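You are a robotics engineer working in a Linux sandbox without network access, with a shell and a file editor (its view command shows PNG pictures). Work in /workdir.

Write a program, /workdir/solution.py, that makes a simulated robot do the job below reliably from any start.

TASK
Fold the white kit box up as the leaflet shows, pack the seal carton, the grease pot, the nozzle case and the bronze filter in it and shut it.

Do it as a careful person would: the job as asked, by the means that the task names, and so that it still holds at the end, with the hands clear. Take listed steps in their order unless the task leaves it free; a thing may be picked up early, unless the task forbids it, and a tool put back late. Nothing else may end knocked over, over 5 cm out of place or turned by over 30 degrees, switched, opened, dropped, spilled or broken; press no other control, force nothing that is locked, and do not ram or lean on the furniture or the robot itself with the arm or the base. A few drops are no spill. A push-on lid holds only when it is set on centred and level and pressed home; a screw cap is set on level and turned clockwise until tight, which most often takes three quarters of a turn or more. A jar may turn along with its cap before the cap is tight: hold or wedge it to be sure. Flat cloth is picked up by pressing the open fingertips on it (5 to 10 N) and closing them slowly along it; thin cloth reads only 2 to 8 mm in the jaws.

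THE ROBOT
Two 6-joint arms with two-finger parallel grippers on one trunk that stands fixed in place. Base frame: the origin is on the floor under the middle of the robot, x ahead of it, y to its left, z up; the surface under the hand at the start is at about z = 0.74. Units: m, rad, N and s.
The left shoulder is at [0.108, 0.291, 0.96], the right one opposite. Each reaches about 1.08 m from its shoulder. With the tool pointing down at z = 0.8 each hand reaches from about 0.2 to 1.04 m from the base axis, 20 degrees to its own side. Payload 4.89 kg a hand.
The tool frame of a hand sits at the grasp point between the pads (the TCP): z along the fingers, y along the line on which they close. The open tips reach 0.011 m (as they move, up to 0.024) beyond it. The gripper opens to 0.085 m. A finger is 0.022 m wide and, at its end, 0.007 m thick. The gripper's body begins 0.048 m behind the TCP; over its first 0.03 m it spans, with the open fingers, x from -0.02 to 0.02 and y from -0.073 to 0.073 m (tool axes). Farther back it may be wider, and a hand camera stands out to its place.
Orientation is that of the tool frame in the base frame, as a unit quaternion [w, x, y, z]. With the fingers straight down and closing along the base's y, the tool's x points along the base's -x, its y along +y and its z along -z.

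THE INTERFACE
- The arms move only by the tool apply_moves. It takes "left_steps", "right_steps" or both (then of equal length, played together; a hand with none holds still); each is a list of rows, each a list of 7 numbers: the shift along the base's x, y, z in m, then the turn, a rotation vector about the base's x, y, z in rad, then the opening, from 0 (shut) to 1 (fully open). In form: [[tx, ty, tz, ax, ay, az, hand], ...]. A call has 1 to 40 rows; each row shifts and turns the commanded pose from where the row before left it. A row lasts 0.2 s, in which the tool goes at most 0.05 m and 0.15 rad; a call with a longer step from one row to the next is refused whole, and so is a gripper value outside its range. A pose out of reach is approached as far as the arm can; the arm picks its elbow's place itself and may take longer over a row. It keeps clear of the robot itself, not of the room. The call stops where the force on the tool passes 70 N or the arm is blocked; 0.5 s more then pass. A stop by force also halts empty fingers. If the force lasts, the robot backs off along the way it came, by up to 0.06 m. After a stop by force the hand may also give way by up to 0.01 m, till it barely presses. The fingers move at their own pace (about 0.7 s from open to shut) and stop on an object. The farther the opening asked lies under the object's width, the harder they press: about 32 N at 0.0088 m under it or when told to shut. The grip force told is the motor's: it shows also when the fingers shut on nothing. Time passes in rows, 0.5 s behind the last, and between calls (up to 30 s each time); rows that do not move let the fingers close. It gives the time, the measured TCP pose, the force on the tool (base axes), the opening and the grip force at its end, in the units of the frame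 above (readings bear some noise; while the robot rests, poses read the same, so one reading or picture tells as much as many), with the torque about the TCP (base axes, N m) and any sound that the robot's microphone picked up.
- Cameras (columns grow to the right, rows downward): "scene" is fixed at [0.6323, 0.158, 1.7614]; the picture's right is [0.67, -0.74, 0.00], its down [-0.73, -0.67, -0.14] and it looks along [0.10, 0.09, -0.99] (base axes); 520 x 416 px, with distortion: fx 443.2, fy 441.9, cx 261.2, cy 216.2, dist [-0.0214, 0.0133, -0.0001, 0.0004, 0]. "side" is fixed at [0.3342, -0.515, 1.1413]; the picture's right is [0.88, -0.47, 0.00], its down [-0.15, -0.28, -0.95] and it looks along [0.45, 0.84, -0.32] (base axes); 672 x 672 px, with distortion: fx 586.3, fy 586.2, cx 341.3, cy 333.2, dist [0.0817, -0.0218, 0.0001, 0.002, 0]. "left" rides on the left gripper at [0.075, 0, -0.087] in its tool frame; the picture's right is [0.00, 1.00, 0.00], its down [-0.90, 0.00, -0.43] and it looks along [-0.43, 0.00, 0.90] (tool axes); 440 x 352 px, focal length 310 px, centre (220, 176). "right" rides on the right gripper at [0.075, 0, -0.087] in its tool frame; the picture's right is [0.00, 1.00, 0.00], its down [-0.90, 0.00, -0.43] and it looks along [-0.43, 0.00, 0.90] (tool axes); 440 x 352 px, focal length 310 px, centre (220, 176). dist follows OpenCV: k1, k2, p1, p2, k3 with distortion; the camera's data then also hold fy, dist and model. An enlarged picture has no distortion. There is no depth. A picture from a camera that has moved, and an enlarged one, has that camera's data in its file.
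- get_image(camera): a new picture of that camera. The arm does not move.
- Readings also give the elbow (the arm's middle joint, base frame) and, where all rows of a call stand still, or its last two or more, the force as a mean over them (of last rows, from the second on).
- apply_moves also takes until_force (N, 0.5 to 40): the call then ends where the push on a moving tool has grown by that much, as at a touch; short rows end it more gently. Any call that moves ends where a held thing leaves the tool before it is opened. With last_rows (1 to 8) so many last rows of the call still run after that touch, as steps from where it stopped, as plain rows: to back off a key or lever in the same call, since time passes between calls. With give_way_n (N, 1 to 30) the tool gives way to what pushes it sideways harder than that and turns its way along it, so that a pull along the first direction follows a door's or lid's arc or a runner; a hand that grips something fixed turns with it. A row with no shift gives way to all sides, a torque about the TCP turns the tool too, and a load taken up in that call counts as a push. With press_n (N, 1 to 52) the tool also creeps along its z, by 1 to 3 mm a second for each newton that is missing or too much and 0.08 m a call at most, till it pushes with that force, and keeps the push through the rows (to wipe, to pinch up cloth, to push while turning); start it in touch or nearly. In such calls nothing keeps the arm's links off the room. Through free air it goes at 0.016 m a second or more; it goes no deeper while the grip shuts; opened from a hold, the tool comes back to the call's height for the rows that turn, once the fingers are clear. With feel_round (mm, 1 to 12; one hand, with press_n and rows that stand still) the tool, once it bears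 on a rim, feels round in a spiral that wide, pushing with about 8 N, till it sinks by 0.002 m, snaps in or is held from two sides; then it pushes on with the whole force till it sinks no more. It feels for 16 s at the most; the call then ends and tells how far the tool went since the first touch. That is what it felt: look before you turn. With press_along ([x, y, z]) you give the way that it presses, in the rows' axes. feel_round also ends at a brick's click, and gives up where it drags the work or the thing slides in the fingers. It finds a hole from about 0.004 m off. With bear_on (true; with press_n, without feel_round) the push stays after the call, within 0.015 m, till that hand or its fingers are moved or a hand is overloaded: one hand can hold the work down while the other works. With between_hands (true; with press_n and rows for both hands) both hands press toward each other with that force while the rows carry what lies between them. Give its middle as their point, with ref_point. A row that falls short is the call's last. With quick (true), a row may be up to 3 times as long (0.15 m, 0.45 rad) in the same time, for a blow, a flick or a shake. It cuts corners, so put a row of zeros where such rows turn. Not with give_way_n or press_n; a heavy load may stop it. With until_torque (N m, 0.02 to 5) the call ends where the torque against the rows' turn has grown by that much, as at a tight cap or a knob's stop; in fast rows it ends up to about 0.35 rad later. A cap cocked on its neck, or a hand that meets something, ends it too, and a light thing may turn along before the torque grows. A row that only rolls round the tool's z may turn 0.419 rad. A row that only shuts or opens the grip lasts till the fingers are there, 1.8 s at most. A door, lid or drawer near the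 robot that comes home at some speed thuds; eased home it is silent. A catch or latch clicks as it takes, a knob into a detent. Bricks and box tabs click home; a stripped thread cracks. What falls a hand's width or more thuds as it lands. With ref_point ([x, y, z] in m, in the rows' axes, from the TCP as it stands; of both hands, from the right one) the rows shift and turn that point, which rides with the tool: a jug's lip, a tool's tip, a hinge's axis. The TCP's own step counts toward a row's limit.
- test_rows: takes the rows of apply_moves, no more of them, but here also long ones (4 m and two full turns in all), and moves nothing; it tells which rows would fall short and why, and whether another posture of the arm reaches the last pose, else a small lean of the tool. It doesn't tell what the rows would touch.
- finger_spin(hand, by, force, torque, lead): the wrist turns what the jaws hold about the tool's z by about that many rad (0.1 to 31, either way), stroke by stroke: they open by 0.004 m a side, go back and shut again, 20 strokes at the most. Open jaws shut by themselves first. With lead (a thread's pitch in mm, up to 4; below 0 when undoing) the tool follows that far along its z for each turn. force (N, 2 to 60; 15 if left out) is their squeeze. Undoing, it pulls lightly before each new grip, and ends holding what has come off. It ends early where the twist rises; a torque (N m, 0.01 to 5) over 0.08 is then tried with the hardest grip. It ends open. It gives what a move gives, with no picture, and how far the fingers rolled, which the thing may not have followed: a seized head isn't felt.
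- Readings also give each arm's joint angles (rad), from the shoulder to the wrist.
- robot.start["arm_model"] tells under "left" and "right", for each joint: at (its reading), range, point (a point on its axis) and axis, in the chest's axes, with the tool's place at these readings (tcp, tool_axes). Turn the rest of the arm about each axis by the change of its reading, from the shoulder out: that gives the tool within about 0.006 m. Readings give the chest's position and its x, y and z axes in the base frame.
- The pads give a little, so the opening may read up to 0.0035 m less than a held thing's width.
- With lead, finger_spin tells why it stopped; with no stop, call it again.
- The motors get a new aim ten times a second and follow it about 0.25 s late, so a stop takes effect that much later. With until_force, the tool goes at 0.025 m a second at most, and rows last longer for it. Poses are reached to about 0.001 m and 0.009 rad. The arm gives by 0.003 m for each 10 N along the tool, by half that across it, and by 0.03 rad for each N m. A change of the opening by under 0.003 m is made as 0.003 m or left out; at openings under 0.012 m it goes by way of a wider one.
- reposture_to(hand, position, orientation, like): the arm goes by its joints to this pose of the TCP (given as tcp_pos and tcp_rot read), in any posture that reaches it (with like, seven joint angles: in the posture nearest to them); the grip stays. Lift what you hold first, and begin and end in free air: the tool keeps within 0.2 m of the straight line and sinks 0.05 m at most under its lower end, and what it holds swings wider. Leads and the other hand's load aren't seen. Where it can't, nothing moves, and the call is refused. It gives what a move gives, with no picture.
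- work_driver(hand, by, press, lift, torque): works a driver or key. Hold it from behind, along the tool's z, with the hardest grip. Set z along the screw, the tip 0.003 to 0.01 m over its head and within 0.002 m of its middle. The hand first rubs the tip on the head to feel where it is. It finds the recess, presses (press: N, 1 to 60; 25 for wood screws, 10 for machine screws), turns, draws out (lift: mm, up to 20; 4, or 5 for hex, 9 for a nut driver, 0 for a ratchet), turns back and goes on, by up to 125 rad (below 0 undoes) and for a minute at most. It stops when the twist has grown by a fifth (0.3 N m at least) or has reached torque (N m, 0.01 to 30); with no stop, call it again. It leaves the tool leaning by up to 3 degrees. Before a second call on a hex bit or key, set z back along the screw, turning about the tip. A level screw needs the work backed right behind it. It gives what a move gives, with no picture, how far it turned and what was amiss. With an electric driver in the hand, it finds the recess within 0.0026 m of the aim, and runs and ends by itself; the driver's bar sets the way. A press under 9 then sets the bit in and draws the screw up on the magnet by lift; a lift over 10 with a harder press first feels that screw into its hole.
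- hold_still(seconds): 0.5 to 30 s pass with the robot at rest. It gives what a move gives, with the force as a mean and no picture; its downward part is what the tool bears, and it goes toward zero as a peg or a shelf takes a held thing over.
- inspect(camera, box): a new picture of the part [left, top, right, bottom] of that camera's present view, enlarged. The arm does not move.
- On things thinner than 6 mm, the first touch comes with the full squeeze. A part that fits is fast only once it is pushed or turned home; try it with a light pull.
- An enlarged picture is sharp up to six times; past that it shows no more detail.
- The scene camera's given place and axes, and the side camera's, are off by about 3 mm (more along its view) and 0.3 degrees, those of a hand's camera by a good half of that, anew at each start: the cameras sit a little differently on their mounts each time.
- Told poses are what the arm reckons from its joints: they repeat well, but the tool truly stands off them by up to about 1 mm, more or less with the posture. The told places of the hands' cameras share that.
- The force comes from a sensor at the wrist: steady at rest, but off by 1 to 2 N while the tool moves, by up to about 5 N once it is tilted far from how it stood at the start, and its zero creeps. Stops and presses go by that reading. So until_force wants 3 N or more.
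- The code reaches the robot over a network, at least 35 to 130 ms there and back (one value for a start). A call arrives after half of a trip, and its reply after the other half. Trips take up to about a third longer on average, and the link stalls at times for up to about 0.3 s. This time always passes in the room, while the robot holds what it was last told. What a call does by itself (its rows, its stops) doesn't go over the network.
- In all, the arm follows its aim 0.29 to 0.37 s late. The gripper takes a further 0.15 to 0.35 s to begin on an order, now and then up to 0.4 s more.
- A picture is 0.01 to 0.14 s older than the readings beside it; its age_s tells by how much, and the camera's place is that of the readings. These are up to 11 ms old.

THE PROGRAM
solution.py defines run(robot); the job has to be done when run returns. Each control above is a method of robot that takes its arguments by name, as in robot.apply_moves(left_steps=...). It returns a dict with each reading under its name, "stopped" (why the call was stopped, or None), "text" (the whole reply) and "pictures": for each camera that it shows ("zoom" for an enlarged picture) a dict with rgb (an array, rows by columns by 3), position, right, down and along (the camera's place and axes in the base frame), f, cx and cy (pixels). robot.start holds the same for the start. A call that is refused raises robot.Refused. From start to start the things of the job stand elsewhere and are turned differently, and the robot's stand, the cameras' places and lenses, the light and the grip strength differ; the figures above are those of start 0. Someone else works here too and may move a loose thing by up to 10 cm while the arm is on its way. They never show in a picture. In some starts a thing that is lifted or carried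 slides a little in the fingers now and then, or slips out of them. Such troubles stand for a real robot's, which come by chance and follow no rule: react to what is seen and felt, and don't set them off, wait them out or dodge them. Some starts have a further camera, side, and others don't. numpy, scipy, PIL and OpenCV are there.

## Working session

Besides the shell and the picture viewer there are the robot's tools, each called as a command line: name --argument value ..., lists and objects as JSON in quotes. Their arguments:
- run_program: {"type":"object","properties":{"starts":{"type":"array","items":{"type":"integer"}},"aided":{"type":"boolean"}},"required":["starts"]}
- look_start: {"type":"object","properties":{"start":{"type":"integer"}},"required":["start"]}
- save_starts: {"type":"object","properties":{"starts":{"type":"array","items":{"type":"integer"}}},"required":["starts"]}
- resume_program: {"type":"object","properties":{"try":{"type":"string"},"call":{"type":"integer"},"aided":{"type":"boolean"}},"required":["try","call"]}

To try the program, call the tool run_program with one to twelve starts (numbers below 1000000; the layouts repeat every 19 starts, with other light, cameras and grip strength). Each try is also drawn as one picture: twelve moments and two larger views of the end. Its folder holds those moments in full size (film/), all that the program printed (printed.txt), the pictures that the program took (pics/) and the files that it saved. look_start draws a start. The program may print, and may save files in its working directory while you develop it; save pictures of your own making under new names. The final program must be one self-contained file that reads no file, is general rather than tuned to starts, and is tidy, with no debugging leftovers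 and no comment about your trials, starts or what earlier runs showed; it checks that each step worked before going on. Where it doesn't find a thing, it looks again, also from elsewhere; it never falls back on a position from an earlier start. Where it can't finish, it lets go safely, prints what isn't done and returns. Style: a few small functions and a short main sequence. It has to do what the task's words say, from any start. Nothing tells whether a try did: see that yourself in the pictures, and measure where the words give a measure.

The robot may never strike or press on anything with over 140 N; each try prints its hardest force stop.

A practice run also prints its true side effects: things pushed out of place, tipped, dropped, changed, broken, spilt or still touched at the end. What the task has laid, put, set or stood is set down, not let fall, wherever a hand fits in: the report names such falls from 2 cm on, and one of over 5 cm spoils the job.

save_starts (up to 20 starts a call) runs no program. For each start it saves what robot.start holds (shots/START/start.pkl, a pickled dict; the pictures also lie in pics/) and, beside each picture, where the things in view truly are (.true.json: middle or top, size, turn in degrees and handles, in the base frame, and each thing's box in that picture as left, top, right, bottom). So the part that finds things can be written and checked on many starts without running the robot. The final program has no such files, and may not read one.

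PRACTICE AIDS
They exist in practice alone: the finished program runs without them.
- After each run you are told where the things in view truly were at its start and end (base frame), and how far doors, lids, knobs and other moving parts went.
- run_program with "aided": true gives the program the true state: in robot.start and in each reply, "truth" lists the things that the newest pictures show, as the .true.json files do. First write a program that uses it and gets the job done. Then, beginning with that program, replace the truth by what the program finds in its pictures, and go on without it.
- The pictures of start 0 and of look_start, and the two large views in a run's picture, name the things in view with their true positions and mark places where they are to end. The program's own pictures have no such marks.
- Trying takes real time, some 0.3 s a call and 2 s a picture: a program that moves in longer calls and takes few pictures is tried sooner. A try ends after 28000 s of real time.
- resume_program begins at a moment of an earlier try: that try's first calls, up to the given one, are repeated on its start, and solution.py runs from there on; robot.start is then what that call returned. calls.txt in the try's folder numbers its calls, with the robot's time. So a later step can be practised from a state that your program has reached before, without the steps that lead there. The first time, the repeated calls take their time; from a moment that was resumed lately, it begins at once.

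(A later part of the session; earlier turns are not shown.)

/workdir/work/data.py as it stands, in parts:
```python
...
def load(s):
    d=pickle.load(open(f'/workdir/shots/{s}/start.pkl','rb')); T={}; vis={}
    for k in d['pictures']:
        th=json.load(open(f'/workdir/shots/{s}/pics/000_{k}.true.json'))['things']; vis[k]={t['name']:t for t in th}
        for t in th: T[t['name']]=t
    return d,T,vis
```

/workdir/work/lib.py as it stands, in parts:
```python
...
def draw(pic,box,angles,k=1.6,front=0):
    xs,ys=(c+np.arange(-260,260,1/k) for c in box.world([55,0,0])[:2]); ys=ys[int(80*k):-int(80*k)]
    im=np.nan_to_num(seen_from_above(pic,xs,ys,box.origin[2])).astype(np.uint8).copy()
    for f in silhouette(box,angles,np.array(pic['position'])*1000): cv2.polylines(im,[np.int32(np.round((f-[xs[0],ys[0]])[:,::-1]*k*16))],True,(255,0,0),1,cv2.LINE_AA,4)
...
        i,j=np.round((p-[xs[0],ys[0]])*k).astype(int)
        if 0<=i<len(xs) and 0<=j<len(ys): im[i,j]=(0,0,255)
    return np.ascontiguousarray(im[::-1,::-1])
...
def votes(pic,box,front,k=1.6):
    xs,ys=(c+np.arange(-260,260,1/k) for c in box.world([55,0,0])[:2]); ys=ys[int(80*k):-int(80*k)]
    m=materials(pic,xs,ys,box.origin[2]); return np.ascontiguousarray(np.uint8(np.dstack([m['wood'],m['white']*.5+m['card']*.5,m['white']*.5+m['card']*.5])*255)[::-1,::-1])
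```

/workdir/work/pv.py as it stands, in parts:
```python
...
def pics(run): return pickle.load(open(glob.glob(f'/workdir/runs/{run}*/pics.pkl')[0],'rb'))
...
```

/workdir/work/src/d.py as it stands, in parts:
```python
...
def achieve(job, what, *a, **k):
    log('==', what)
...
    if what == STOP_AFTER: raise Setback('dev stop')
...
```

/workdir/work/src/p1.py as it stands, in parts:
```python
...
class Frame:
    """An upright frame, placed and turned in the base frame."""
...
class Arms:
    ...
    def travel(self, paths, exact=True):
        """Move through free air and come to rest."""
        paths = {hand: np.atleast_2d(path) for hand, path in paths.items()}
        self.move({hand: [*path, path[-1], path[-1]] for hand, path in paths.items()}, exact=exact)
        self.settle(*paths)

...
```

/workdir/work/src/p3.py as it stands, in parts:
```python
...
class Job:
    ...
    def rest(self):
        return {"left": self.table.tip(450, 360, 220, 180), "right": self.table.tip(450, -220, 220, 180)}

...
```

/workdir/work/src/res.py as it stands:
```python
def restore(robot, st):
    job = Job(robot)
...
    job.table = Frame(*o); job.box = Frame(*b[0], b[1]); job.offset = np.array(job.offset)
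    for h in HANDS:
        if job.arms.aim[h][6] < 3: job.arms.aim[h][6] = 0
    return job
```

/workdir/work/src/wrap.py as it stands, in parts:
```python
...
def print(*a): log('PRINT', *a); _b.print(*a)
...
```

```bash
cd /workdir/work/src; cat p2d.py p3.py
```

```text
# ---------------------------------------------------------------- the box in pictures

def blank_panels():
    """Each panel of the flat blank: its parent, a point of its crease, its outward heading, its outline."""
    def strip(x0, half0, x1, half1):
        return [(x0, half0), (x1, half1), (x1, -half1), (x0, -half0)]

    panels = {"base": (None, (0, 0), 0, strip(-69, 86.5, 69, 86.5)),
              "front wall": ("base", (-69, 0), 180, strip(-69, 88, -112, 88)),
              "wall top": ("front wall", (-112, 0), 180, strip(-112, 88, -119, 84)),
              "inner wall": ("wall top", (-119, 0), 180, strip(-119, 84, -160, 81)),
              "back wall": ("base", (69, 0), 0, strip(69, 87, 112.3, 87)),
              "lid": ("back wall", (112.3, 0), 0, strip(112.3, 82.5, 240, 82.5)),
              "tuck": ("lid", (240, 0), 0, strip(240, 77, 275, 65.5))}
    for hand, s in SIGN.items():
        for name, parent, crease, out, corners in [
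            ("side", "base", (0, 86.5), 90, [(-66.3, 86.5), (66.3, 86.5), (66.3, 129.7), (-66.3, 129.7)]),
            ("front ear", hand + " side", (-66, 0), 180,
             [(-66, 90), (-121.4, 90), (-121.4, 118), (-102, 127.7), (-66, 127.7)]),
            ("back ear", hand + " side", (66, 0), 0,
             [(66, 90), (116, 90), (116, 118), (96.5, 127.7), (66, 127.7)]),
            ("tab", "inner wall", (-160, 0), 180, [(-160, 30), (-163, 32), (-163, 64), (-160, 66)]),
            ("wing", "lid", (0, 82), 90,
             [(118.7, 82), (125, 95.5), (142, 109.5), (157, 117), (220.5, 117), (233.5, 82)]),
        ]:
            panels[hand + " " + name] = parent, np.multiply(crease, (1, s)), out * s, np.multiply(corners, (1, s))
    return panels


PANELS = blank_panels()


def folded(name, points, angles):
    """Where points of a panel of the flat blank are once the creases stand at these angles."""
    while name:
        parent, crease, out, _ = PANELS[name]
        if angles.get(name):
            pivot = np.array([*crease, 1.5])
            points = pivot + Rotation.from_rotvec([*unit(out - 90) * angles[name], 0], degrees=True).apply(points - pivot)
        name = parent
    return points


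def silhouette(box, angles, eye):
    """Each panel's white face as it covers the table when seen from the point eye."""
    faces = []
    for name, (_, _, _, corners) in PANELS.items():
        flat = np.array([(*corner, z) for z in (0, 3) for corner in corners])
        under, over = np.split(box.world(folded(name, flat, angles)), 2)
        face = over if (over[0] - under[0]) @ (eye - over[0]) > 0 else under
        faces.append(eye[:2] + (face - eye)[:, :2] * (eye[2] - box.origin[2]) / (eye[2] - face[:, 2:]))
    return faces


def outside_by(points, faces):
    """How far points lie outside the union of some convex faces."""
    distances = []
    for face in faces:
        normals = (np.roll(face, -1, axis=0) - face) @ [[0, -1], [1, 0]]
        normals *= np.sign(normals[0] @ (face[0] - face.mean(axis=0))) / np.linalg.norm(normals, axis=1)[:, None]
        distances.append((points @ normals.T - (face * normals).sum(axis=1)).max(axis=1))
    return np.min(distances, axis=0)


def covered(faces, xs, ys):
    """Which of the cells xs by ys lie in some convex faces."""
    cells = np.zeros((len(xs), len(ys)), np.uint8)
    for face in faces:
        cv2.fillConvexPoly(cells, np.int32((face - [xs[0], ys[0]])[:, ::-1] / (xs[1] - xs[0]) * 16), 1, shift=4)
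    return cells


def footprint(box, angles, xs, ys, names=PANELS):
    faces = dict(zip(PANELS, silhouette(box, angles, box.world([0, 0, 1e5]))))
    return covered([faces[name] for name in names], xs, ys)


class Sight:
    """What a picture shows of the table round the box."""

    def __init__(self, picture, near, front):
        self.eye, (x, y, z) = np.array(picture["position"]) * 1000, near.world([55, 0, 0])
        self.xs, self.ys = np.arange(max(x - 300, front + 3), x + 300), np.arange(y - 300, y + 300)
        seen = materials(picture, self.xs, self.ys, z)
        self.white, self.wood = seen["white"], seen["wood"]
        contours = cv2.findContours(np.uint8(seen["card"] > 0.5), cv2.RETR_EXTERNAL, cv2.CHAIN_APPROX_NONE)[0]
        j, i = np.vstack([np.zeros((0, 2), int)] + [c[:, 0] for c in contours if len(c) > 300]).T
        self.bare = cv2.erode(self.wood, square(7))  # without the card's brown cut edges
        bordering = cv2.dilate(self.bare, square(15))[i, j] > 0.7
        self.rim = np.c_[self.xs[i], self.ys[j]][bordering & (i > 0)]

    def crease(self, box, angles, name):
        """The angle of a crease at which the box's outline best parts the card from the wood."""
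        def merit(angle, leeway):
            cells = covered(silhouette(box, {**angles, name: angle}, self.eye), self.xs, self.ys)
            return (np.vdot(self.white, cv2.dilate(cells, leeway)) - np.vdot(self.wood, cv2.erode(cells, leeway))
                    - 0.6 * abs(angle - angles.get(name, 0)))

        rough = max(range(-35 if "ear" in name else 0, 111, 5), key=lambda angle: merit(angle, square(5)))
        return max(range(rough - 6, rough + 7), key=lambda angle: merit(angle, square(1)))

    def exposed(self, box, angles):
        """How many square mm of bare table show where the box should hide it."""
        return np.vdot(self.bare, covered(silhouette(box, angles, self.eye), self.xs, self.ys))

    def fit(self, box, angles, scale_doubt):
        """Fit the outline to the card's rim: the share of the rim it explains, the frame, the picture's scale."""
        rim = self.rim[outside_by(self.rim, silhouette(box, angles, self.eye)) < 60]
        if len(rim) < 150:
            return 0, box, 1

        def misfit(v):  # v: shift, turn, blur of the rim, scale error in %
            faces = silhouette(box.sub(*v[:3]), angles, self.eye)
            return outside_by(rim + (rim - self.eye[:2]) * v[4] / 100, faces) - v[3]

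        v = np.array([0, 0, 0, 0.5, 0])
        for reach in (5, 2, 0.7):
            v = least_squares(lambda u: np.r_[misfit(u), 0.1 * (u - v), [u[3] - 0.5, u[4] / scale_doubt] * 20], v,
                              loss="cauchy", f_scale=reach, xtol=1e-3).x
        return np.mean(abs(misfit(v)) < 3.5), box.sub(*v[:3]), 1 + v[4] / 100


def spot_box(pictures, angles, table):
    """The frame in which the box's footprint best matches the card in some pictures."""
    views = [materials(picture, CHART_X[::2], CHART_Y[::2], table) for picture in pictures]
    card = np.float32(np.clip(sum(seen["card"] - seen["wood"] for seen in views), -1, 1))
    cells, margin, best = np.arange(-300, 301, 4), square(9), (-np.inf, None)
    for heading in range(-180, 180, 3):
        under = np.float32(footprint(Frame(0, 0, 0, heading), angles, cells, cells))
        kernel = 2 * under - 0.8 * cv2.erode(under, margin) - cv2.dilate(under, margin)
        score = cv2.filter2D(card, -1, kernel, borderType=cv2.BORDER_CONSTANT)
        i, j = np.unravel_index(score.argmax(), score.shape)
        if score[i, j] > best[0]:
            best = score[i, j], Frame(CHART_X[2 * i], CHART_Y[2 * j], table, heading)
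    return best[1]


# ---------------------------------------------------------------- looking

class Job:
    """The arms, and what is known of the table, the box and the parts."""

    def __init__(self, robot):
        self.arms = Arms(robot)
        self.table = Frame(0, 0, 740)
        self.front = self.row = self.wood = self.box = None
        self.angles, self.parts, self.offset, self.zoom = {}, {}, np.zeros(3), 1

    def rest(self):
        return {"left": self.table.tip(450, 360, 220, 180), "right": self.table.tip(450, -220, 220, 180)}

    def angle(self, crease):
        return self.angles.get(crease, 0)


def view(job, hand, x, y, height, cam=90, lean=-25):
    """A picture by a hand's camera from above x, y; it looks straight down at the default lean."""
    pose = job.table.tip(x, y, height, cam, lean, gap=85)
    pose[:3] = job.table.world([x, y, height]) - attitude(pose).apply([75, 0, -87])
    job.arms.travel({**job.rest(), hand: pose})
    picture = job.arms.picture(hand)
    if hand == "right":
        return picture
    offset = Frame(0, 0, 0, cam - 90).world(job.offset) / 1000
    return {**picture, "position": picture["position"] + offset, "f": picture["f"] / job.zoom}


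def chart(job, height=480):
    """Look over the whole table, and note where its bare wood and its edges are."""
    pictures = [view(job, hand, 620, y, height) for hand, y in (("right", -110), ("left", 150), ("left", 400))]
    wood = np.max([materials(picture, CHART_X, CHART_Y, job.table.origin[2])["wood"] for picture in pictures], axis=0)
    job.wood = cv2.medianBlur(np.uint8(wood > 0.5), 3)
    require(job.wood.mean() > 0.05, "the table is not in view")
    job.front = CHART_X[job.wood.sum(axis=1) > 60][0]
    job.row = min(CHART_Y[job.wood.sum(axis=0) > 60][-1] - 170, 470)  # farther out, the forearm would meet a wall
    return pictures


def find_parts(job):
    """Find all four parts; look from lower down and through the scene camera for any that does not show."""
    pictures = chart(job)
    for more in (lambda: [], lambda: chart(job, 380), lambda: [job.arms.picture("scene")]):
        pictures += more()
        found = {part: spot_part(part, pictures, job.table.origin[2]) for part in PARTS}
        missing = [part.name for part, (score, _) in found.items() if score < 0.4]
        if not missing:
            job.parts = {part: place for part, (_, place) in found.items()}
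            job.box = job.box or spot_box(pictures, job.angles, job.table.origin[2])
            return
    raise Setback("not found: " + ", ".join(missing))


def look(job, *creases, eye=(55, -15, 400), cam=90, lean=-25):
    """Measure the box's place and some creases, and search for the box if it is not there. Gives the picture's scale."""
    for _ in range(2):
        x, y, _ = job.box.world([*eye[:2], 0])
        sight = Sight(view(job, "left", min(x, 720 + 120 * unit(cam)[0]), y, eye[2], cam, lean), job.box, job.front)
        box, angles = job.box, dict(job.angles)
        for _ in range(2):
            for name in creases:
                angles[name] = sight.crease(box, angles, name)
            share, box, scale = sight.fit(box, angles, 4 if job.zoom == 1 else 0.1)
        log('   fit %.2f e%.0f (%.1f %.1f %.2f)' % (share, sight.exposed(box, angles), *box.origin[:2], box.heading), {k: angles[k] for k in creases})
        if share > 0.6 and sight.exposed(box, angles) < 150:
            job.box, job.angles = box, angles
            return scale
        job.box = spot_box(chart(job) + [job.arms.picture("scene")], job.angles, job.table.origin[2])
    raise Setback("the box does not look as it should")


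def look_across(job, hand, x, *creases):
    """Look at the flaps on one hand's side from the other side, so that they show against the table."""
    look(job, *creases, eye=(x, -50 * SIGN[hand], 380), cam=180 - 90 * SIGN[hand])


def calibrate(job):
    """Two opposite views of the blank tell how far the left camera's place and lens are off the told ones."""
    scale = look(job, eye=(55, 15, 400), cam=270)
    opposite = job.box.origin
    job.zoom = (scale + look(job)) / 2
    job.offset = (opposite - job.box.origin) / 2


# ---------------------------------------------------------------- touching

def lift(job, *hands, height=HIGH):
    arms, level = job.arms, job.table.origin[2] + height
    arms.travel({hand: raised(arms.aim[hand], max(level - arms.tips(hand)[2], 10)) for hand in hands}, exact=False)


def touch(job, hand, pose):
    """Bring a hand down on a surface that it should meet at this pose."""
    job.arms.move({hand: raised(pose, 30)})
    touched = job.arms.lower(hand, raised(pose, -10))
    require(touched and abs(job.arms.aim[hand][2] - pose[2]) < 8, "a fingertip did not land where it should")


def hold_down(job, hand, pose):
    """Press the card to the table at this pose and keep pressing."""
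    touch(job, hand, pose)
    job.arms.move({hand: [job.arms.aim[hand]] * 5}, press_n=30, press_along=[0, 0, -1], bear_on=True)


def feel_table(job):
    """Find the table's height with a fingertip."""
    chart(job)
    pose = free_spot(job).tip(0, 0, 0, 180)
    job.arms.travel({"left": [raised(pose, HIGH), raised(pose, 40)]})
    require(job.arms.lower("left", raised(pose, -30)), "the table is not felt")
    job.table = Frame(0, 0, job.arms.tips("left")[2] + 0.3)
    log('   table', job.table.origin, job.front, job.row)
    lift(job, "left")


def let_go(job):
    """Set down and release whatever is held, and take both hands up."""
    arms = job.arms
    for hand in HANDS:
        if arms.gap(hand) > arms.aim[hand][6] + 2:
            if arms.gap(hand) > 15:
                arms.lower(hand, raised(arms.aim[hand], -80))
            arms.grip(hand, min(arms.gap(hand) + 20, 85))
    lift(job, *HANDS, height=200 if job.angle("back wall") > 20 else HIGH)


# ---------------------------------------------------------------- moving the parts

def free_spot(job):
    """A bare place in the row that runs along the table's left side."""
    room = cv2.distanceTransform(np.uint8(job.wood | (CHART_X < job.front + 6)[:, None]), cv2.DIST_L2, 5) * 2
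    room = np.minimum(room[:, np.searchsorted(CHART_Y, job.row)], 62)
    room[(CHART_X < job.front + 50) | (CHART_X > min(job.front + 390, 910))] = 0
    return job.table.sub(CHART_X[room.argmax()], job.row)


def obstacles(job):
    """The cells of the chart where something stands."""
    flat = [name for name in PANELS if folded(name, np.c_[PANELS[name][3], [0] * len(PANELS[name][3])], job.angles)[:, 2].max() < 10]
    card = footprint(job.box, job.angles, CHART_X, CHART_Y, flat)
    card = cv2.erode(card, square(9)) if job.angle("front wall") > 45 else cv2.dilate(card, square(9))
    return cv2.morphologyEx(np.uint8(~(job.wood | card).astype(bool) & (CHART_X > job.front + 6)[:, None]),
                            cv2.MORPH_OPEN, square(3))


def choose_grasp(job, part, packing):
    """The left hand's camera heading, lean and the width between its pads that best clear the neighbours."""
    place, blocked, options = job.parts[part], obstacles(job), []
    shoulder = np.array(job.arms.robot.start["arm_model"]["left"]["point"][0][:2]) * 1000
    for turn in range(0, 360, 90 if part.length > part.width else 15):
        cam, width = (place.heading + turn) % 360, part.length if turn % 180 else part.width
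        out, along = np.meshgrid(np.arange(width / 2 + 10, 74, 2), np.arange(-18, 19, 3))
        points = np.vstack([place.sub(0, 0, turn).world(np.c_[along.ravel(), s * out.ravel(), 0 * out.ravel()]) for s in (1, -1)])
        hits = blocked[np.searchsorted(CHART_X[:-1], points[:, 0]), np.searchsorted(CHART_Y[:-1], points[:, 1])]
        crowding = np.mean(hits * np.tile(np.where(out.ravel() < width / 2 + 22, 40, 10), 2))
        for lean in (0, 20, 35):
            wrist = place.origin[:2] + 262 * np.sin(np.radians(lean)) * unit(cam)
            if 45 <= cam <= 315 and wrist[1] < job.row + 12 and np.linalg.norm(wrist - shoulder) < 880:
                awkward = (width > part.width) * (2 if packing else 0.15) + lean / 200 + abs(cam - 225) / 2000
                options.append((crowding + awkward, cam, lean, width))
    require(options, f"the {part.name} is out of reach")
    log('   grasp', part.name, place.origin[:2], place.heading, [np.round(o, 2).tolist() for o in sorted(options)[:2]])
    return min(options)[1:]


def carry(job, part, packing=False):
    """Take a part to its berth in the box, or else to the row. It stays as low as it can on the way."""
    arms, place = job.arms, job.parts[part]
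    cam, lean, width = choose_grasp(job, part, packing)

    def over(frame, height, heading, gap=width - 8):
        low_corner = 11 * np.sin(np.radians(lean))
        return opened(Frame(*frame.origin).tip(0, 0, 6 + low_corner + height, heading, lean, gap=width), gap)

    wide = min(width + 24, 85)
    arms.travel({"left": [over(place, HIGH, cam, wide), over(place, 50, cam, wide)]})
    score, seen = match_part(part, arms.picture("left"), place, 12)
    log('   hover %.2f' % score, seen.origin[:2] - place.origin[:2], seen.heading - place.heading)
    require(score > 0.3 and abs(wrap(seen.heading - place.heading, 180)) < 15, f"the {part.name} is not where it was")
    require(not arms.lower("left", over(seen, 0, cam, wide)), f"the fingers met something over the {part.name}")
    require(abs(arms.grip("left", width - 8) - width + 1) < 4, f"the {part.name} is not held squarely")

    if packing and width == part.width and lean <= 20:
        goal, turned = job.box.sub(*part.berth), job.box.heading + 180
    else:
        goal, turned = free_spot(job), 270 if width == part.width else 180
    height = 52 if packing else 30
    low = 30 if seen.origin[1] > job.row - 90 else height
    halt = job.table.sub(goal.origin[0], job.row - 90)
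    arms.move({"left": [over(seen, low, cam), over(halt, low, cam), over(halt, low, turned),
                        over(halt, height, turned), over(goal, height, turned)]}, step=25, laden=True)
    arms.lower("left", over(goal, -8, turned))
    if arms.aim["left"][2] > over(goal, 15, turned)[2]:
        arms.move({"left": [over(goal, height, turned), over(halt, height, turned)]}, step=25)
        raise Setback(f"something is in the way of the {part.name}")
    arms.grip("left", min(width + 14, 85))
    lift(job, "left")


def parts_in_the_way(job):
    return sorted((part for part in PARTS if job.parts[part].origin[1] < job.row - 25),
                  key=lambda part: -job.parts[part].origin[1])


def parts_aside(job):
    find_parts(job)
    return not parts_in_the_way(job)


def set_a_part_aside(job):
    carry(job, parts_in_the_way(job)[0])


def packed(job, part):
    find_parts(job)
    look(job, "back wall", "lid", eye=FRONT_EYE)
    return np.linalg.norm(job.box.local(job.parts[part].origin)[:2] - part.berth) < 12


def pack(job, part):
    carry(job, part, packing=True)


# ---------------------------------------------------------------- sliding the blank into place

def work_place(job):
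    """Where both hands reach all round the box, with its front wall's flap over the table's edge."""
    return job.table.sub(max(job.front + 84, 490), 160)


def blank_in_place(job):
    look(job)
    x, y, _ = work_place(job).local(job.box.origin)
    return abs(x) < 4 and abs(y) < 8 and abs(wrap(job.box.heading)) < 2.5


def slide_blank(job):
    """Press two fingertips on the blank and slide it. A large turn is made in the middle of the table."""
    arms, start = job.arms, np.array([*job.box.origin[:2], wrap(job.box.heading)])
    if abs(start[2]) < 36:
        turn, way = -start[2], np.linspace(start, [*work_place(job).origin[:2], 0], 5)
    else:
        turn, middle = np.clip(-start[2], -70, 70), np.array([job.front + 160, job.row - 285])
        way = [start] + [[*middle - 57 * unit(heading), heading] for heading in np.linspace(start[2], start[2] + turn, 9)]
    spread = 95 * unit(100 - turn / 2 - start[2])
    paths = {}
    for hand in HANDS:
        spots = [job.table.sub(*place).sub(*([15, 0] + SIGN[hand] * spread), -start[2] - turn / 2) for place in way]
        paths[hand] = np.array([spot.tip(0, 0, 7, 135 * SIGN[hand], 20) for spot in spots])
    arms.travel({hand: raised(paths[hand][0], HIGH) for hand in HANDS})
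    for hand in HANDS:
        touch(job, hand, paths[hand][0])
    arms.move({hand: raised(path, arms.aim[hand][2] - 5 - path[0, 2]) for hand, path in paths.items()}, step=12)
    job.box = job.table.sub(*way[-1])
    lift(job, *HANDS)
```

```bash
cd /workdir/work/src; cat p4.py; cat wrap.py d2.py res.py; cat ../mk.sh ../lg ../st.py
```

```text
# ---------------------------------------------------------------- folding

FRONT_EYE = (-60, -15, 400)  # from here the front wall shows against the table


def underside(angle, radius):
    """A point (out, up) from a crease on the outer face of its flap."""
    return radius * unit(angle) + 1.5 * unit(angle - 90) + [0, 1.5]


def push(job, hand, flap, cam, points, step=10, roll=0):
    """Lead the near lower edge of the upright closed fingers through points (out, up) from a crease."""
    half = 6.5 if cam else 11
    job.arms.move({hand: [flap.tip(out + half, 0, up, cam, roll=roll) for out, up in points]}, step=step)


def peel(job, hand, flap, cam, length, bite=18, to=52, level=None):
    """Raise a flat flap: press the fingers' back against its edge, and swing the edge up by friction.

    The fingertips rest on the table, or keep the given level beside a flap that overhangs it.
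    """
    arms = job.arms
    push(job, hand, flap, cam, [(length + 8, 20)], step=40)
    zero = arms.force(hand)

    def pressure():
        return flap.turn.inv().apply(arms.force(hand) - zero)[0]

    touched = arms.lower(hand, flap.tip(length + 14.5, 0, -10 if level is None else level, cam))
    if touched:
        level = flap.local(arms.tips(hand))[2] - 0.8
    require(level is not None and level < 2, "a fingertip did not land beside the flap")
    out = length - 3
    for _ in range(5):
        push(job, hand, flap, cam, [(out, level)], step=3)
        if pressure() > bite - 2:
            break
        out -= min(5, (bite - pressure()) / 2.5)
    edge = flap.local(arms.tips(hand))[0] - 6.5
    if edge > length - 7:  # else the flap was off the table already
        require(pressure() > bite - 4 and edge < length + 7, "the flap's edge is not felt")
        inward, low = edge - out, level
        for angle in to * np.array([0.04, 0.1, 0.18, 0.3, 0.45, 0.62, 0.8, 1]):
            out, level = edge * unit(angle) + [-inward, low]
            push(job, hand, flap, cam, [(out, level)], step=4)
            require(pressure() > 1.5, "the flap slipped off the fingers")
            inward += max(0, (bite - 2) * (1 - angle / to) - pressure()) / 2.5
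    push(job, hand, flap, cam, [(length + 10, level), (length + 10, max(level, 30))])


def take_hold(job, hand, hover, holder):
    """Bring a hand to its hover pose, and hold the card down with the other."""
    job.arms.travel({hand: hover, OTHER[hand]: raised(holder, HIGH)})
    hold_down(job, OTHER[hand], holder)


def side_up(job, hand):
    look_across(job, hand, 40, hand + " side")
    return job.angle(hand + " side") > 82


def fold_side(job, hand):
    """Card springs back, so the side is bent nearly flat and held there a while."""
    s, flap = SIGN[hand], job.box.sub(0, 86.5 * SIGN[hand], 90 * SIGN[hand])
    take_hold(job, hand, flap.tip(60, 0, 90, 90 * s), job.box.tip(0, -43 * s, 5, -90 * s, 17, gap=42))
    if job.angle(hand + " side") < 65:
        peel(job, hand, flap, 90 * s, 43.5)
    push(job, hand, flap, 0, [(54, 34), (54, 12)], step=40)
    push(job, hand, flap, 0, [(28, 14)] + [underside(a, 33) for a in (60, 75, 90, 105, 120, 135, 145, 158)])
    job.arms.wait(10)
    push(job, hand, flap, 0, [underside(a, 33) for a in (140, 120, 100, 80, 60)] + [(30, 30)])
    job.angles.update({hand + " side": 90, hand + " front ear": -20, hand + " back ear": -20})
    lift(job, *HANDS)


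def ears_in(job, hand):
    look_across(job, hand, -90, hand + " front ear")
    look_across(job, hand, 60, hand + " side", hand + " back ear")
    return min(job.angle(hand + " front ear"), job.angle(hand + " back ear")) > 55


def fold_ears(job, hand):
    """Sweep each ear of a side round its crease, then set the side upright."""
    arms, box, s = job.arms, job.box, SIGN[hand]
    take_hold(job, hand, box.tip(-94, 135 * s, 90, 90 * s), box.tip(0, -43 * s, 5, -90 * s, 17, gap=42))
    for ear, end in ((hand + " front ear", -1), (hand + " back ear", 1)):
        def at(along, inward, z):
            return box.tip(end * (66 + along), s * (86.5 - inward), z, 90 * s)

        def arc(*angles):
            return [at(*38 * unit(a), 11 + np.interp(a, [0, 70, 103, 138], [0, 3, 3, 1])) for a in angles]

        if job.angle(ear) <= 55:
            arms.move({hand: [at(28, -48, 65), at(28, -48, 11)]})
            arms.move({hand: arc(-30, -10, 10, 30, 50, 70, 90, 110, 125, 151, 151)}, step=15)
            arms.move({hand: arc(120, 95, 70, 40) + [at(32, 26, 65)]}, step=30)
            job.angles[ear] = 86
    arms.move({hand: [box.tip(0, 118 * s, z, 90 * s) for z in (65, 25)]})
    arms.move({hand: [box.tip(0, y * s, 25, 90 * s) for y in (96.5, 96.5, 96.5, 118)]}, step=8)
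    lift(job, *HANDS)


def front_locked(job):
    look(job, "front wall", eye=FRONT_EYE)
    return job.arms.clicks > 0 and job.angle("front wall") > 84


def roll_front_wall(job):
    """Raise the front flap and curl its inner wall over the ears; it springs half back."""
    arms, box = job.arms, job.box
    take_hold(job, "right", box.tip(-66, -112, HIGH, -90), box.tip(22, 5, 8, 45, 30))
    touch(job, "right", box.tip(-66, -112, 0, -90))
    level = box.local(arms.tips("right"))[2] - 0.8
    arms.move({"right": [box.tip(x, y, z, -90) for x, y, z in ((-66, -112, 20), (-180, -112, 20), (-180, 0, 20))]})
    peel(job, "right", box.sub(-69, 0, 180), 90, 91.5, bite=13, to=64, level=level)
    arms.move({"right": box.tip(-178, -10, 28, -90)})
    arms.move({"right": [box.tip(-82 - 90 * unit(a)[0], -10, 90 * unit(a)[1] - 21, -90) for a in (37, 50, 65, 80)]}, step=12)
    curl = [(-80, 72, 3), (-66, 71, 6), (-54, 66, 10), (-43, 59, 10), (-32, 56, 10), (-23, 55, 10), (-25, 54, 10),
            (-27, 53, 10), (-29, 52, 10), (-29, 47, 10), (-29, 42, 10), (-30, 36, 10), (-32, 31, 10), (-35, 26, 10),
            (-37, 20, 5), (-40, 16, 0)]
    arms.move({"right": [box.tip(x, -10, z, -90, roll=-tilt) for x, z, tilt in curl]}, step=4)
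    arms.wait(4)
    arms.move({"right": [box.tip(x, -10, z, -90, roll=-10) for x, z in ((-25, 25), (-25, 60), (-50, 100))]}, step=10)
    job.angles.update({"front wall": 51, "wall top": 56, "inner wall": 34})


def squeeze_front_wall(job):
    """Slip the open fingers down over the curled wall and close them on its two layers."""
    arms = job.arms

    def astride(x, z, tilt, gap):
        return job.box.tip(x, -10, z, -90, roll=-tilt, gap=gap, beside=(0, gap / 2))

    arms.move({"right": [astride(-106, 90, 25, 68)] * 5 + [astride(-106, 30, 25, 68)]}, step=20)
    for way in [(-88, 34, 25, 68), (-72, 38, 25, 55), (-71, 38, 25, 40), (-71, 36, 15, 40), (-71, 30, 10, 39),
                (-71, 22, 6, 37), (-71, 14, 3, 34), (-71, 7, 0, 33)]:
        arms.move({"right": [astride(*way)] * 3}, step=8)
    lift(job, "left", height=90)
    for gap in (27, 22, 17, 11):
        arms.move({"right": [astride(-71, 7, 0, gap)] * 4})
    thickness = arms.grip("right", 0)
    arms.move({"right": raised(arms.aim["right"], -4)}, step=2)
    arms.grip("right", 30)
    lift(job, "right", height=70)
    require(7 < thickness < 12, "the inner wall did not come down")
    job.angles.update({"front wall": 90, "wall top": 90, "inner wall": 90})


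def fold_front_wall(job):
    """Roll the front wall over the ears, then press on its top until the tabs click."""
    if job.angle("front wall") <= 84 or job.angle("inner wall") < 90:
        look(job)
        job.arms.clicks = 0
        roll_front_wall(job)
        squeeze_front_wall(job)
    arms, box = job.arms, job.box
    for y in (0, 45, -45):
        arms.travel({"right": [box.tip(-62, y, 70, -90)] * 4, "left": [box.tip(60, 200, HIGH, 90)] * 4})
        arms.move({"right": [box.tip(-62, y, z, -90) for z in (50, 35, 35, 35, 55)]}, step=2)
        if arms.clicks:
            break
    lift(job, "right")


def wing_up(job, hand):
    look_across(job, hand, 110, hand + " wing")
    return job.angle(hand + " wing") > 88


def fold_wing(job, hand):
    """The wing is pressed flat on the lid, from where it springs back to just past upright."""
    arms, s, flap = job.arms, SIGN[hand], job.box.sub(168, 82 * SIGN[hand], 90 * SIGN[hand])
    take_hold(job, hand, flap.tip(52, 0, 70, 90 * s), job.box.tip(168, -45 * s, 5, -90 * s, 17, gap=42))
    again = job.angle(hand + " wing") > 70
    if job.angle(hand + " wing") < 65:
        peel(job, hand, flap, 90 * s, 35.5)
    push(job, hand, flap, 0, [(46, 30), (46, 10)], step=40, roll=8 * s)
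    push(job, hand, flap, 0, [(22, 11)] + [underside(a, 25) for a in range(60, 166, 15)], roll=8 * s)
    arms.move({hand: [arms.aim[hand]] * (40 if again else 10)}, press_n=22)
    push(job, hand, flap, 0, [underside(a, 25) for a in range(150, 69, -20)] + [(25, 30), (25, 60)], roll=8 * s)
    job.angles[hand + " wing"] = 95
    lift(job, *HANDS, height=90)


def tuck_up(job):
    look(job, "tuck", eye=(220, 0, 330), cam=315)
    return job.angle("tuck") > 42


def fold_tuck(job):
    """The tuck is creased only lightly: its spring against the front wall is what keeps the lid shut."""
    flap = job.box.sub(240, 35)
    take_hold(job, "left", flap.tip(48, 0, 65, 90), job.box.tip(185, 10, 8, -135, 30))
    peel(job, "left", flap, 90, 35.5)
    push(job, "left", flap, 90, [(44, 10), (22, 11)] + [underside(a, 25) for a in range(60, 121, 15)])
    push(job, "left", flap, 90, [underside(a, 25) for a in (100, 80, 60)] + [(35, 30), (35, 60)])
    job.angles["tuck"] = 56
    lift(job, *HANDS, height=70)


def lid_up(job):
    look(job, "back wall", "lid")
    return job.angle("back wall") > 30


def raise_lid(job):
    """Take the left wing, and swing the back wall upright by it for a while."""
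    arms, box = job.arms, job.box

    def on_wing(wall, slope, gap, back=0):
        x, z = [69, 1.5] + 44 * unit(wall) + 37 * unit(slope) + 14 * unit(slope + 90) + back * unit(slope + 85)
        return box.tip(x, 80.5, z, 180, slope - 20, 4, gap)

    wall, slope = job.angle("back wall"), job.angle("back wall") + job.angle("lid")
    take_hold(job, "left", on_wing(wall, slope, 30, 60), box.tip(20, -4, 8, -135, 25))
    arms.move({"left": on_wing(wall, slope, 30)}, step=20)
    require(arms.grip("left", 0) > 0.5, "the wing is not between the fingers")
    arms.move({"left": [on_wing(a, 0.82 * a, 0) for a in np.linspace(wall, 88, 10)]}, step=6, turn=4)
    arms.wait(5)
    arms.move({"left": [on_wing(a, 71, 0) for a in (75, 60, 50)]}, step=8, turn=4)
    arms.grip("left", 30)
    arms.move({"left": on_wing(50, 71, 30, 60)})
    job.angles.update({"back wall": 41, "lid": 5})
    lift(job, "right")
    lift(job, "left", height=200)


# ---------------------------------------------------------------- shutting

def lid_shut(job):
    if job.angle("back wall") < 70:
        look(job, "back wall", "lid", eye=FRONT_EYE)
        return False
    look(job, "lid", eye=(-40, 220, 280), lean=15)
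    return job.angle("lid") > 87


def shut_lid(job):
    """The left hand brings the lid over and pins its crease; the right one steadies the box, then feeds the tuck in."""
    arms, box = job.arms, job.box

    def before(x, z):
        return box.tip(x, -10, z, 180, 30, 10, beside=(-11, 0))

    def behind(x, z, lean=0):
        return box.tip(x, 10, z, 180, -lean, -10, beside=(11, 0))

    def on_crease(slope, deep):
        x, z = [70, 45.5 - deep] + 5 * unit(180 - slope) + 1.5 * unit(90 - slope)
        return box.tip(x, 10, z + 1, 180, -slope, -10)

    arms.travel({"right": [before(-64, 100)] * 2, "left": [box.tip(150, 40, 230, 180, 0, -10), behind(240, 200)]})
    touch(job, "right", before(-64, 44))
    arms.move({"right": raised(arms.aim["right"], -9), "left": behind(235, 90)})
    arms.move({"left": [behind(*way) for way in [(200, 100), (160, 122), (130, 135), (100, 143), (70, 145), (35, 135),
                                                 (15, 105, 5), (25, 75, 12), (42, 60, 20)]]}, step=10)
    arms.move({"left": [on_crease(22, 0), on_crease(22, 10)]}, step=4)
    job.angles.update({"back wall": 90, "lid": 70})
    arms.move({"right": raised(arms.aim["right"], 12)}, step=4)
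    arms.travel({"right": [before(-100, 60), before(-100, 100), before(-76, 100)]})
    arms.move({"right": [before(-64, 83), before(-56, 77), before(-48, 74)]}, step=3)
    arms.move({"right": [before(-47, 68), before(-48, 62), before(-50, 56)],
               "left": [on_crease(slope, 10) for slope in (19, 16, 13)]}, step=2)
    arms.move({"left": on_crease(9, 12)}, step=2, turn=1)
    arms.move({"right": [before(-80, 62), before(-100, 120)]}, step=20)
    arms.move({"left": on_crease(3, 12)}, step=2, turn=1)
    arms.move({"right": [box.tip(-35, -10, z, 180, 30, 10) for z in (100, 70)]})
    arms.move({"right": box.tip(-35, -10, 52, 180, 30, 10)}, step=3)
    arms.move({"left": [raised(arms.aim["left"], 14), box.tip(100, 20, 140, 180, 0, -10)]}, step=10)
    job.angles.update({"lid": 90, "tuck": 90})
    lift(job, "right")


# ---------------------------------------------------------------- the job

def achieve(job, what, done, act, *args, tries=3):
    """Look, and act until what is seen shows the step done."""
    for tries_left in range(tries, -1, -1):
        try:
            if done(job, *args):
                return
            if tries_left:
                act(job, *args)
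        except Setback as trouble:
            print(f"Trouble ({what}): {trouble}.")
            let_go(job)
    raise Setback(what)


def run(robot):
    job = Job(robot)
    try:
        feel_table(job)
        achieve(job, "set the parts aside", parts_aside, set_a_part_aside, tries=9)
        achieve(job, "slide the blank into place", blank_in_place, slide_blank, tries=10)
        calibrate(job)
        for hand in ("right", "left"):
            achieve(job, f"fold the {hand} side up", side_up, fold_side, hand)
        for hand in ("right", "left"):
            achieve(job, f"fold the {hand} ears in", ears_in, fold_ears, hand)
        achieve(job, "lock the front wall", front_locked, fold_front_wall)
        for hand in ("right", "left"):
            achieve(job, f"fold the {hand} wing up", wing_up, fold_wing, hand)
        achieve(job, "fold the tuck up", tuck_up, fold_tuck)
        achieve(job, "raise the lid", lid_up, raise_lid)
        for part in PARTS:
            achieve(job, f"pack the {part.name}", packed, pack, part, tries=5)
        achieve(job, "shut the lid", lid_shut, shut_lid)
        print("The box is folded, packed and shut.")
    except Setback as trouble:
        print(f"Not done: {trouble}, and all that follows it.")
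    job.arms.travel(job.rest())


# ======== development wrapper (not part of the final program) ========
import pickle as _pickle, inspect as _inspect, builtins as _b, traceback as _tb
_log = open('log.txt', 'w')
def log(*a): _log.write(' '.join(map(str, a)) + '\n'); _log.flush()
def print(*a): log('PRINT', *a); _b.print(*a)
_SH = {'left front ear':'LFE','right front ear':'RFE','left back ear':'LBE','right back ear':'RBE','left side':'LS','right side':'RS','front wall':'FW','wall top':'WT','inner wall':'IW','back wall':'BW','right lid wing':'RW','left lid wing':'LW','lid flap':'TK','lid':'LID'}
class Spy:
    def __init__(s, robot):
        s.robot, s.start, s.Refused, s.T, s.n, s.pics, s.last = robot, robot.start, robot.Refused, {}, 0, [], {}
        s.note(robot.start)
    def note(s, r):
        for t in r.get('truth', []) or []: s.T[t['name']] = t
    def __getattr__(s, name):
        def call(**kw):
            r = getattr(s.robot, name)(**kw); s.n += 1; s.note(r)
            who = '<'.join([f.function for f in _inspect.stack()[1:10] if f.function not in ('move','picture','call','run','<module>','_run_code','_run_module_code','run_path','call','<lambda>')][:3])
            out = '%d %.0fs %s' % (s.n, r.get('time_s', 0), who)
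            if name in ('get_image', 'inspect'):
                for k, p in r['pictures'].items(): s.pics.append((s.n, who, k, p, {t['name']: t for t in r.get('truth', []) or []}))
                out += ' PIC%d %s' % (len(s.pics) - 1, kw['camera'])
            t = s.T.get('white kit box')
            F = Frame(t['centre'][0] * 1000, t['centre'][1] * 1000, 740, t['yaw'] + 90) if t else Frame(0, 0, 740)
            for h in HANDS:
                if h + '_steps' in kw:
                    R = Rotation.from_quat(np.roll(r[h + '_tcp_rot'], -1)); g = r[h + '_finger_gap'] * 1000
                    out += ' %s(%.0f %.0f %.1f)F(%.0f %.0f %.0f)g%.0f' % (h[0].upper(), *F.local(np.array(r[h + '_tcp_pos']) * 1000 + R.apply([0, 0, finger_length(g)])), *F.turn.inv().apply(r[h + '_ft_force']), g)
            now = {_SH.get(n[14:], n): '%.0f' % x['now'] for n, x in s.T.items() if 'now' in x}
            if t: now['box'] = '(%.0f,%.0f,%.0f,t%.0f)' % (t['centre'][0] * 1000, t['centre'][1] * 1000, wrap(t['yaw'] + 90), t['tilt'])
            for n in ('seal carton', 'grease pot', 'nozzle case', 'bronze filter'):
                if n in s.T: x = s.T[n]; now[n.split()[1]] = '(%.0f,%.0f,%.0f,y%.0f,t%.0f)' % (*(np.array(x['centre']) * 1000 - [0, 0, 740]), x['yaw'], x['tilt'])
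            out += ' | ' + ' '.join('%s=%s' % (k, v) for k, v in now.items() if s.last.get(k, '0').replace('-0', '0') != v.replace('-0', '0')); s.last = now
            if r.get('stopped'): out += ' STOP:' + ('touch' if 'changed by' in r['stopped'] else r['stopped'][:110])
            ex = [l[:160] for l in r.get('text', '').split('\n') if l and not l.startswith(('left_', 'right_', 'time_s', 'chest', 'left joints', 'right joints', 'stop', 'the call', 'picture'))]
            log(out, *(ex if name == 'apply_moves' else []))
            return r
        return call
_run = run
def run(robot):
    spy = Spy(robot)
    try: (dev if 'dev' in globals() else _run)(spy)
    except Exception: print(_tb.format_exc()[-900:])
    _pickle.dump(spy.pics, open('pics.pkl', 'wb'))


_achieve = achieve
def achieve(job, what, *a, **k):
    log('==', what)
    try: _achieve(job, what, *a, **{**k, 'tries': k.get('tries', 2)})
    finally: _pickle.dump((job.table.origin, job.front, job.row, job.box and (job.box.origin, job.box.heading), job.angles, job.offset, job.zoom), open('state_%d.pkl' % job.arms.robot.n, 'wb'))
    if what == STOP_AFTER: raise Setback('dev stop')
def restore(robot, st):
    job = Job(robot)
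    o, job.front, job.row, b, job.angles, job.offset, job.zoom = st
    job.table = Frame(*o); job.box = Frame(*b[0], b[1]); job.offset = np.array(job.offset)
    for h in HANDS:
        if job.arms.aim[h][6] < 3: job.arms.aim[h][6] = 0
    return job
#!/bin/bash
# dev build: program + optional dev snippet + logging wrapper
cd /workdir/work/src; cat p1.py p2a.py p2b.py p2d.py p3.py p4.py $1 wrap.py > /workdir/solution.py; python3 -m py_compile /workdir/solution.py && python3 -m pyflakes /workdir/solution.py 2>/dev/null | head; rm -rf /workdir/__pycache__
#!/bin/bash
# lg RUN [from-pattern] [n lines]
f=$(ls -d /workdir/runs/$1*)/log.txt
grep -v "travel<view\|PIC\|touch<hold\|lower<touch\|travel<take\|travel<lift\|travel<slide\|touch<slide" $f | sed 's/<achieve//g; s/<_run_module_as_main//; s/<fold_front_wall//; s/stopped in row//; s/; the commanded pose.*//' | awk -v p="$2" 'index($0,p){on=1} on' | cut -c1-${W:-150} | head -${3:-60}
import pickle,sys,numpy as np,glob
o,f,r,b,a,off,z=pickle.load(open(glob.glob(f'/workdir/runs/{sys.argv[1]}*/state_{sys.argv[2]}.pkl')[0],'rb'))
L=lambda v:[round(float(x),2) for x in v]
print('ST =',(L(o),float(f),float(r),(L(b[0]),round(float(b[1]),2)),{k:round(float(v),1) for k,v in a.items()},L(off),float(z)))
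```

```bash
cd /workdir/work; ls ../runs | tail -5; (cat src/res.py; python3 st.py 059 433; cat <<'E'
def dev(robot):
    job = restore(robot, ST)
    achieve(job, "shut the lid", lid_shut, shut_lid, tries=1)
    print("shut")
    job.arms.travel(job.rest())
E
) > src/d.py; ./mk.sh d.py; tail -3 src/d.py; sed -n 430,436p ../runs/059*/calls.txt | cut -c1-150
```

```text
057_start22
058_start22
059_start19
059_start26
059_start35
    achieve(job, "shut the lid", lid_shut, shut_lid, tries=1)
    print("shut")
    job.arms.travel(job.rest())
430 1092.9 s apply_moves
431 1093.0 s get_image
432 1098.7 s apply_moves
433 1098.8 s get_image
434 1100.8 s apply_moves
435 1100.9 s get_image
436 1105.5 s apply_moves
```

resume_program --try "059_start19" --call 433 --aided true

```text
start 19: the program ran to its end; ended at 1157 s after 38 calls; force stops 0; side effects: none; picture: runs/060_start19/film.png
truly, at the start (base frame, m): white kit box middle [0.767, 0.197, 0.741], turned -105.0 degrees; seal carton middle [0.62, 0.364, 0.749], turned 58.0 degrees; white kit box inside top [0.769, 0.197, 0.743], turned -105.0 degrees; grease pot middle [0.652, 0.436, 0.75], turned 3.0 degrees; nozzle case middle [0.678, 0.017, 0.749], turned -26.0 degrees; bronze filter middle [0.843, 0.004, 0.751], turned 7.0 degrees; green primer bottle middle [0.603, -0.132, 0.777], turned 22.0 degrees; blue flush bottle middle [0.603, -0.074, 0.782], turned 22.0 degrees; yellow oil bottle middle [0.603, -0.19, 0.779], turned 22.0 degrees; purple threadlocker bottle middle [0.603, -0.248, 0.775], turned 22.0 degrees; red sealant bottle middle [0.603, -0.306, 0.775], turned 22.0 degrees; black caddy middle [0.785, -0.19, 0.753], turned 0.0 degrees; white kit box right front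 ear middle [0.649, 0.118, 0.741], turned to -0.0 degrees (shut 90.0, open 0.0); white kit box right side middle [0.739, 0.093, 0.741], turned to 0.0 degrees (shut 90.0, open 0.0); white kit box inner wall middle [0.632, 0.234, 0.741], turned to 0.0 degrees (shut 90.0, open 0.0); white kit box left front ear middle [0.706, 0.326, 0.741], turned to -0.0 degrees (shut 90.0, open 0.0)
truly, at the end (base frame, m): white kit box middle [0.642, 0.173, 0.741], turned -91.0 degrees; seal carton middle [0.624, 0.204, 0.752], turned 1.0 degrees; white kit box inside top [0.644, 0.172, 0.743], turned -91.0 degrees; grease pot middle [0.679, 0.204, 0.753], turned -43.0 degrees; nozzle case middle [0.628, 0.133, 0.752], turned -1.0 degrees; bronze filter middle [0.684, 0.133, 0.754], turned 28.0 degrees; yellow oil bottle middle [0.603, -0.19, 0.779], turned 22.0 degrees; purple threadlocker bottle middle [0.603, -0.248, 0.775], turned 22.0 degrees; green primer bottle middle [0.603, -0.132, 0.777], turned 22.0 degrees; red sealant bottle middle [0.603, -0.306, 0.775], turned 22.0 degrees; blue flush bottle middle [0.603, -0.074, 0.782], turned 22.0 degrees; white kit box left lid wing middle [0.783, 0.251, 0.826], turned to 93.6 degrees (shut 90.0, open 0.0); white kit box left side middle [0.643, 0.259, 0.763], turned to 89.7 degrees (shut 90.0, open 0.0); white kit box lid flap middle [0.835, 0.169, 0.873], turned to 55.5 degrees (shut 90.0, open 0.0); white kit box left front ear middle [0.577, 0.233, 0.763], turned to 89.5 degrees (shut 90.0, open 0.0); black caddy middle [0.785, -0.19, 0.753], turned 0.0 degrees
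truly, parts that move: white kit box right front ear turns from 90 (shut) to 0 (open) degrees: -0 at the start, -34.3 to 169.6 on the way, 89.5 at the end; white kit box right side turns from 90 (shut) to 0 (open) degrees: 0 at the start, 0 to 148 on the way, 89.4 at the end; white kit box inner wall turns from 90 (shut) to 0 (open) degrees: 0 at the start, -1.7 to 102.7 on the way, 87.3 at the end; white kit box left front ear turns from 90 (shut) to 0 (open) degrees: -0 at the start, -44.6 to 168.1 on the way, 89.5 at the end; white kit box wall top turns from 90 (shut) to 0 (open) degrees: -0 at the start, -0.9 to 97.7 on the way, 91.7 at the end; white kit box front wall turns from 90 (shut) to 0 (open) degrees: -0 at the start, -0.1 to 89.9 on the way, 89.3 at the end; white kit box left side turns from 90 (shut) to 0 (open) degrees: 0 at the start, 0 to 150.5 on the way, 89.7 at the end; white kit box left back ear turns from 90 (shut) to 0 (open) degrees: 0 at the start, -44.6 to 167.7 on the way, 86.4 at the end
Trouble (shut the lid): the box does not look as it should.
Trouble (shut the lid): the box does not look as it should.
Traceback (most recent call last):
  File "solution.py", line 1038, in run
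    try: (dev if 'dev' in globals() else _run)(spy)
         ~~~~~~~~~~~~~~~~~~~~~~~~~~~~~~~~~~~~~^^^^^
  File "solution.py", line 994, in dev
    achieve(job, "shut the lid", lid_shut, shut_lid, tries=1)
    ~~~~~~~^^^^^^^^^^^^^^^^^^^^^^^^^^^^^^^^^^^^^^^^^^^^^^^^^^
  File "solution.py", line 958, in achieve
    raise Setback(what)
<run_path>.Setback: shut the lid
```

```bash
cd /workdir/work; grep -n "fit\|PIC" ../runs/060*/log.txt | cut -c1-200; cat pv.py; cat lib.py | head -60
```

```text
2:2 0s view<look<lid_shut PIC0 left | 
3:   fit 0.99 e366 (639.8 171.9 -0.69) {'back wall': 39, 'lid': 6}
5:4 0s view<chart<look PIC1 right | 
7:6 0s view<chart<look PIC2 left | 
9:8 0s view<chart<look PIC3 left | 
10:9 0s look<lid_shut<achieve PIC4 scene | 
12:11 0s view<look<lid_shut PIC5 left | 
13:   fit 0.91 e1661 (636.8 180.9 -2.38) {'back wall': 35, 'lid': 6}
15:13 0s view<chart<look PIC6 right | 
17:15 0s view<chart<look PIC7 left | 
19:17 0s view<chart<look PIC8 left | 
20:18 0s look<lid_shut<achieve PIC9 scene | 
24:21 0s view<look<lid_shut PIC10 left | 
25:   fit 0.92 e1588 (636.9 180.3 -2.20) {'back wall': 35, 'lid': 5}
27:23 0s view<chart<look PIC11 right | 
29:25 0s view<chart<look PIC12 left | 
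31:27 0s view<chart<look PIC13 left | 
32:28 0s look<lid_shut<achieve PIC14 scene | 
34:30 0s view<look<lid_shut PIC15 left | 
35:   fit 0.88 e1706 (637.4 180.7 -2.28) {'back wall': 35, 'lid': 4}
37:32 0s view<chart<look PIC16 right | 
39:34 0s view<chart<look PIC17 left | 
41:36 0s view<chart<look PIC18 left | 
42:37 0s look<lid_shut<achieve PIC19 scene | 
import pickle,sys,glob,cv2,numpy as np
def pics(run): return pickle.load(open(glob.glob(f'/workdir/runs/{run}*/pics.pkl')[0],'rb'))
if __name__=='__main__':
    w=int(sys.argv[1]); ims=[]
    for a in sys.argv[2:]:
        run,idx=a.split(':'); P=pics(run)
        for i in (map(int,idx.split(',')) if idx else range(len(P))):
            if i>=len(P): continue
            im=cv2.resize(P[i][3]['rgb'],(w,w*4//5),interpolation=cv2.INTER_AREA).copy(); cv2.putText(im,f'{run[-2:]}:{i}',(3,14),0,.5,(255,255,0)); ims.append(im)
    n=max(1,1600//w)
    while len(ims)%n and len(ims)>n: ims.append(ims[0]*0)
    cv2.imwrite('/workdir/work/a.png',np.vstack([np.hstack(ims[i:i+n]) for i in range(0,len(ims),n)])[...,::-1])
exec(''.join(open(f'/workdir/work/src/{n}.py').read() for n in ('p1','p2a','p2b','p2d')))
from pv import pics
import time
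def draw(pic,box,angles,k=1.6,front=0):
    xs,ys=(c+np.arange(-260,260,1/k) for c in box.world([55,0,0])[:2]); ys=ys[int(80*k):-int(80*k)]
    im=np.nan_to_num(seen_from_above(pic,xs,ys,box.origin[2])).astype(np.uint8).copy()
    for f in silhouette(box,angles,np.array(pic['position'])*1000): cv2.polylines(im,[np.int32(np.round((f-[xs[0],ys[0]])[:,::-1]*k*16))],True,(255,0,0),1,cv2.LINE_AA,4)
    for p in Sight(pic,box,front).rim:
        i,j=np.round((p-[xs[0],ys[0]])*k).astype(int)
        if 0<=i<len(xs) and 0<=j<len(ys): im[i,j]=(0,0,255)
    return np.ascontiguousarray(im[::-1,::-1])
def tbox(T):
    t=T['white kit box']; return Frame(t['centre'][0]*1000,t['centre'][1]*1000,740,t['yaw']+90)

def votes(pic,box,front,k=1.6):
    xs,ys=(c+np.arange(-260,260,1/k) for c in box.world([55,0,0])[:2]); ys=ys[int(80*k):-int(80*k)]
    m=materials(pic,xs,ys,box.origin[2]); return np.ascontiguousarray(np.uint8(np.dstack([m['wood'],m['white']*.5+m['card']*.5,m['white']*.5+m['card']*.5])*255)[::-1,::-1])
```

```bash
cd /workdir/work; cat > t1.py <<'E'
exec(open('lib.py').read())
import pickle
o,f,r,b,a,off,z=pickle.load(open('/workdir/runs/059_start19/state_433.pkl','rb'))
print(b,a,off,z)
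P=pics('060')
ims=[]
for i,box,ang in ((0,Frame(639.8,171.9,o[2],-.69),{'back wall':39,'lid':6}),(5,Frame(636.8,180.9,o[2],-2.38),{'back wall':35,'lid':6})):
    p=dict(P[i][3]); p['position']=p['position']+np.array(off)/1000; p['f']/=z
    A={**a,**ang}
    ims+=[draw(p,box,A,1.2,f),votes(p,box,f,1.2)]
cv2.imwrite('a.png',np.hstack(ims)[...,::-1])
E
python3 t1.py
```

```text
(array([640.06973438, 172.08336155, 739.1000484 ]), np.float64(-0.6081003126861602)) {'right side': 89, 'right front ear': 80, 'right back ear': 86, 'left side': 88, 'left front ear': 80, 'left back ear': 86, 'front wall': 89, 'wall top': 90, 'inner wall': 90, 'right wing': 98, 'left wing': 97, 'tuck': 55, 'back wall': 40, 'lid': 5} [0.70674362 0.73243836 0.        ] 1.0032336126557158
```

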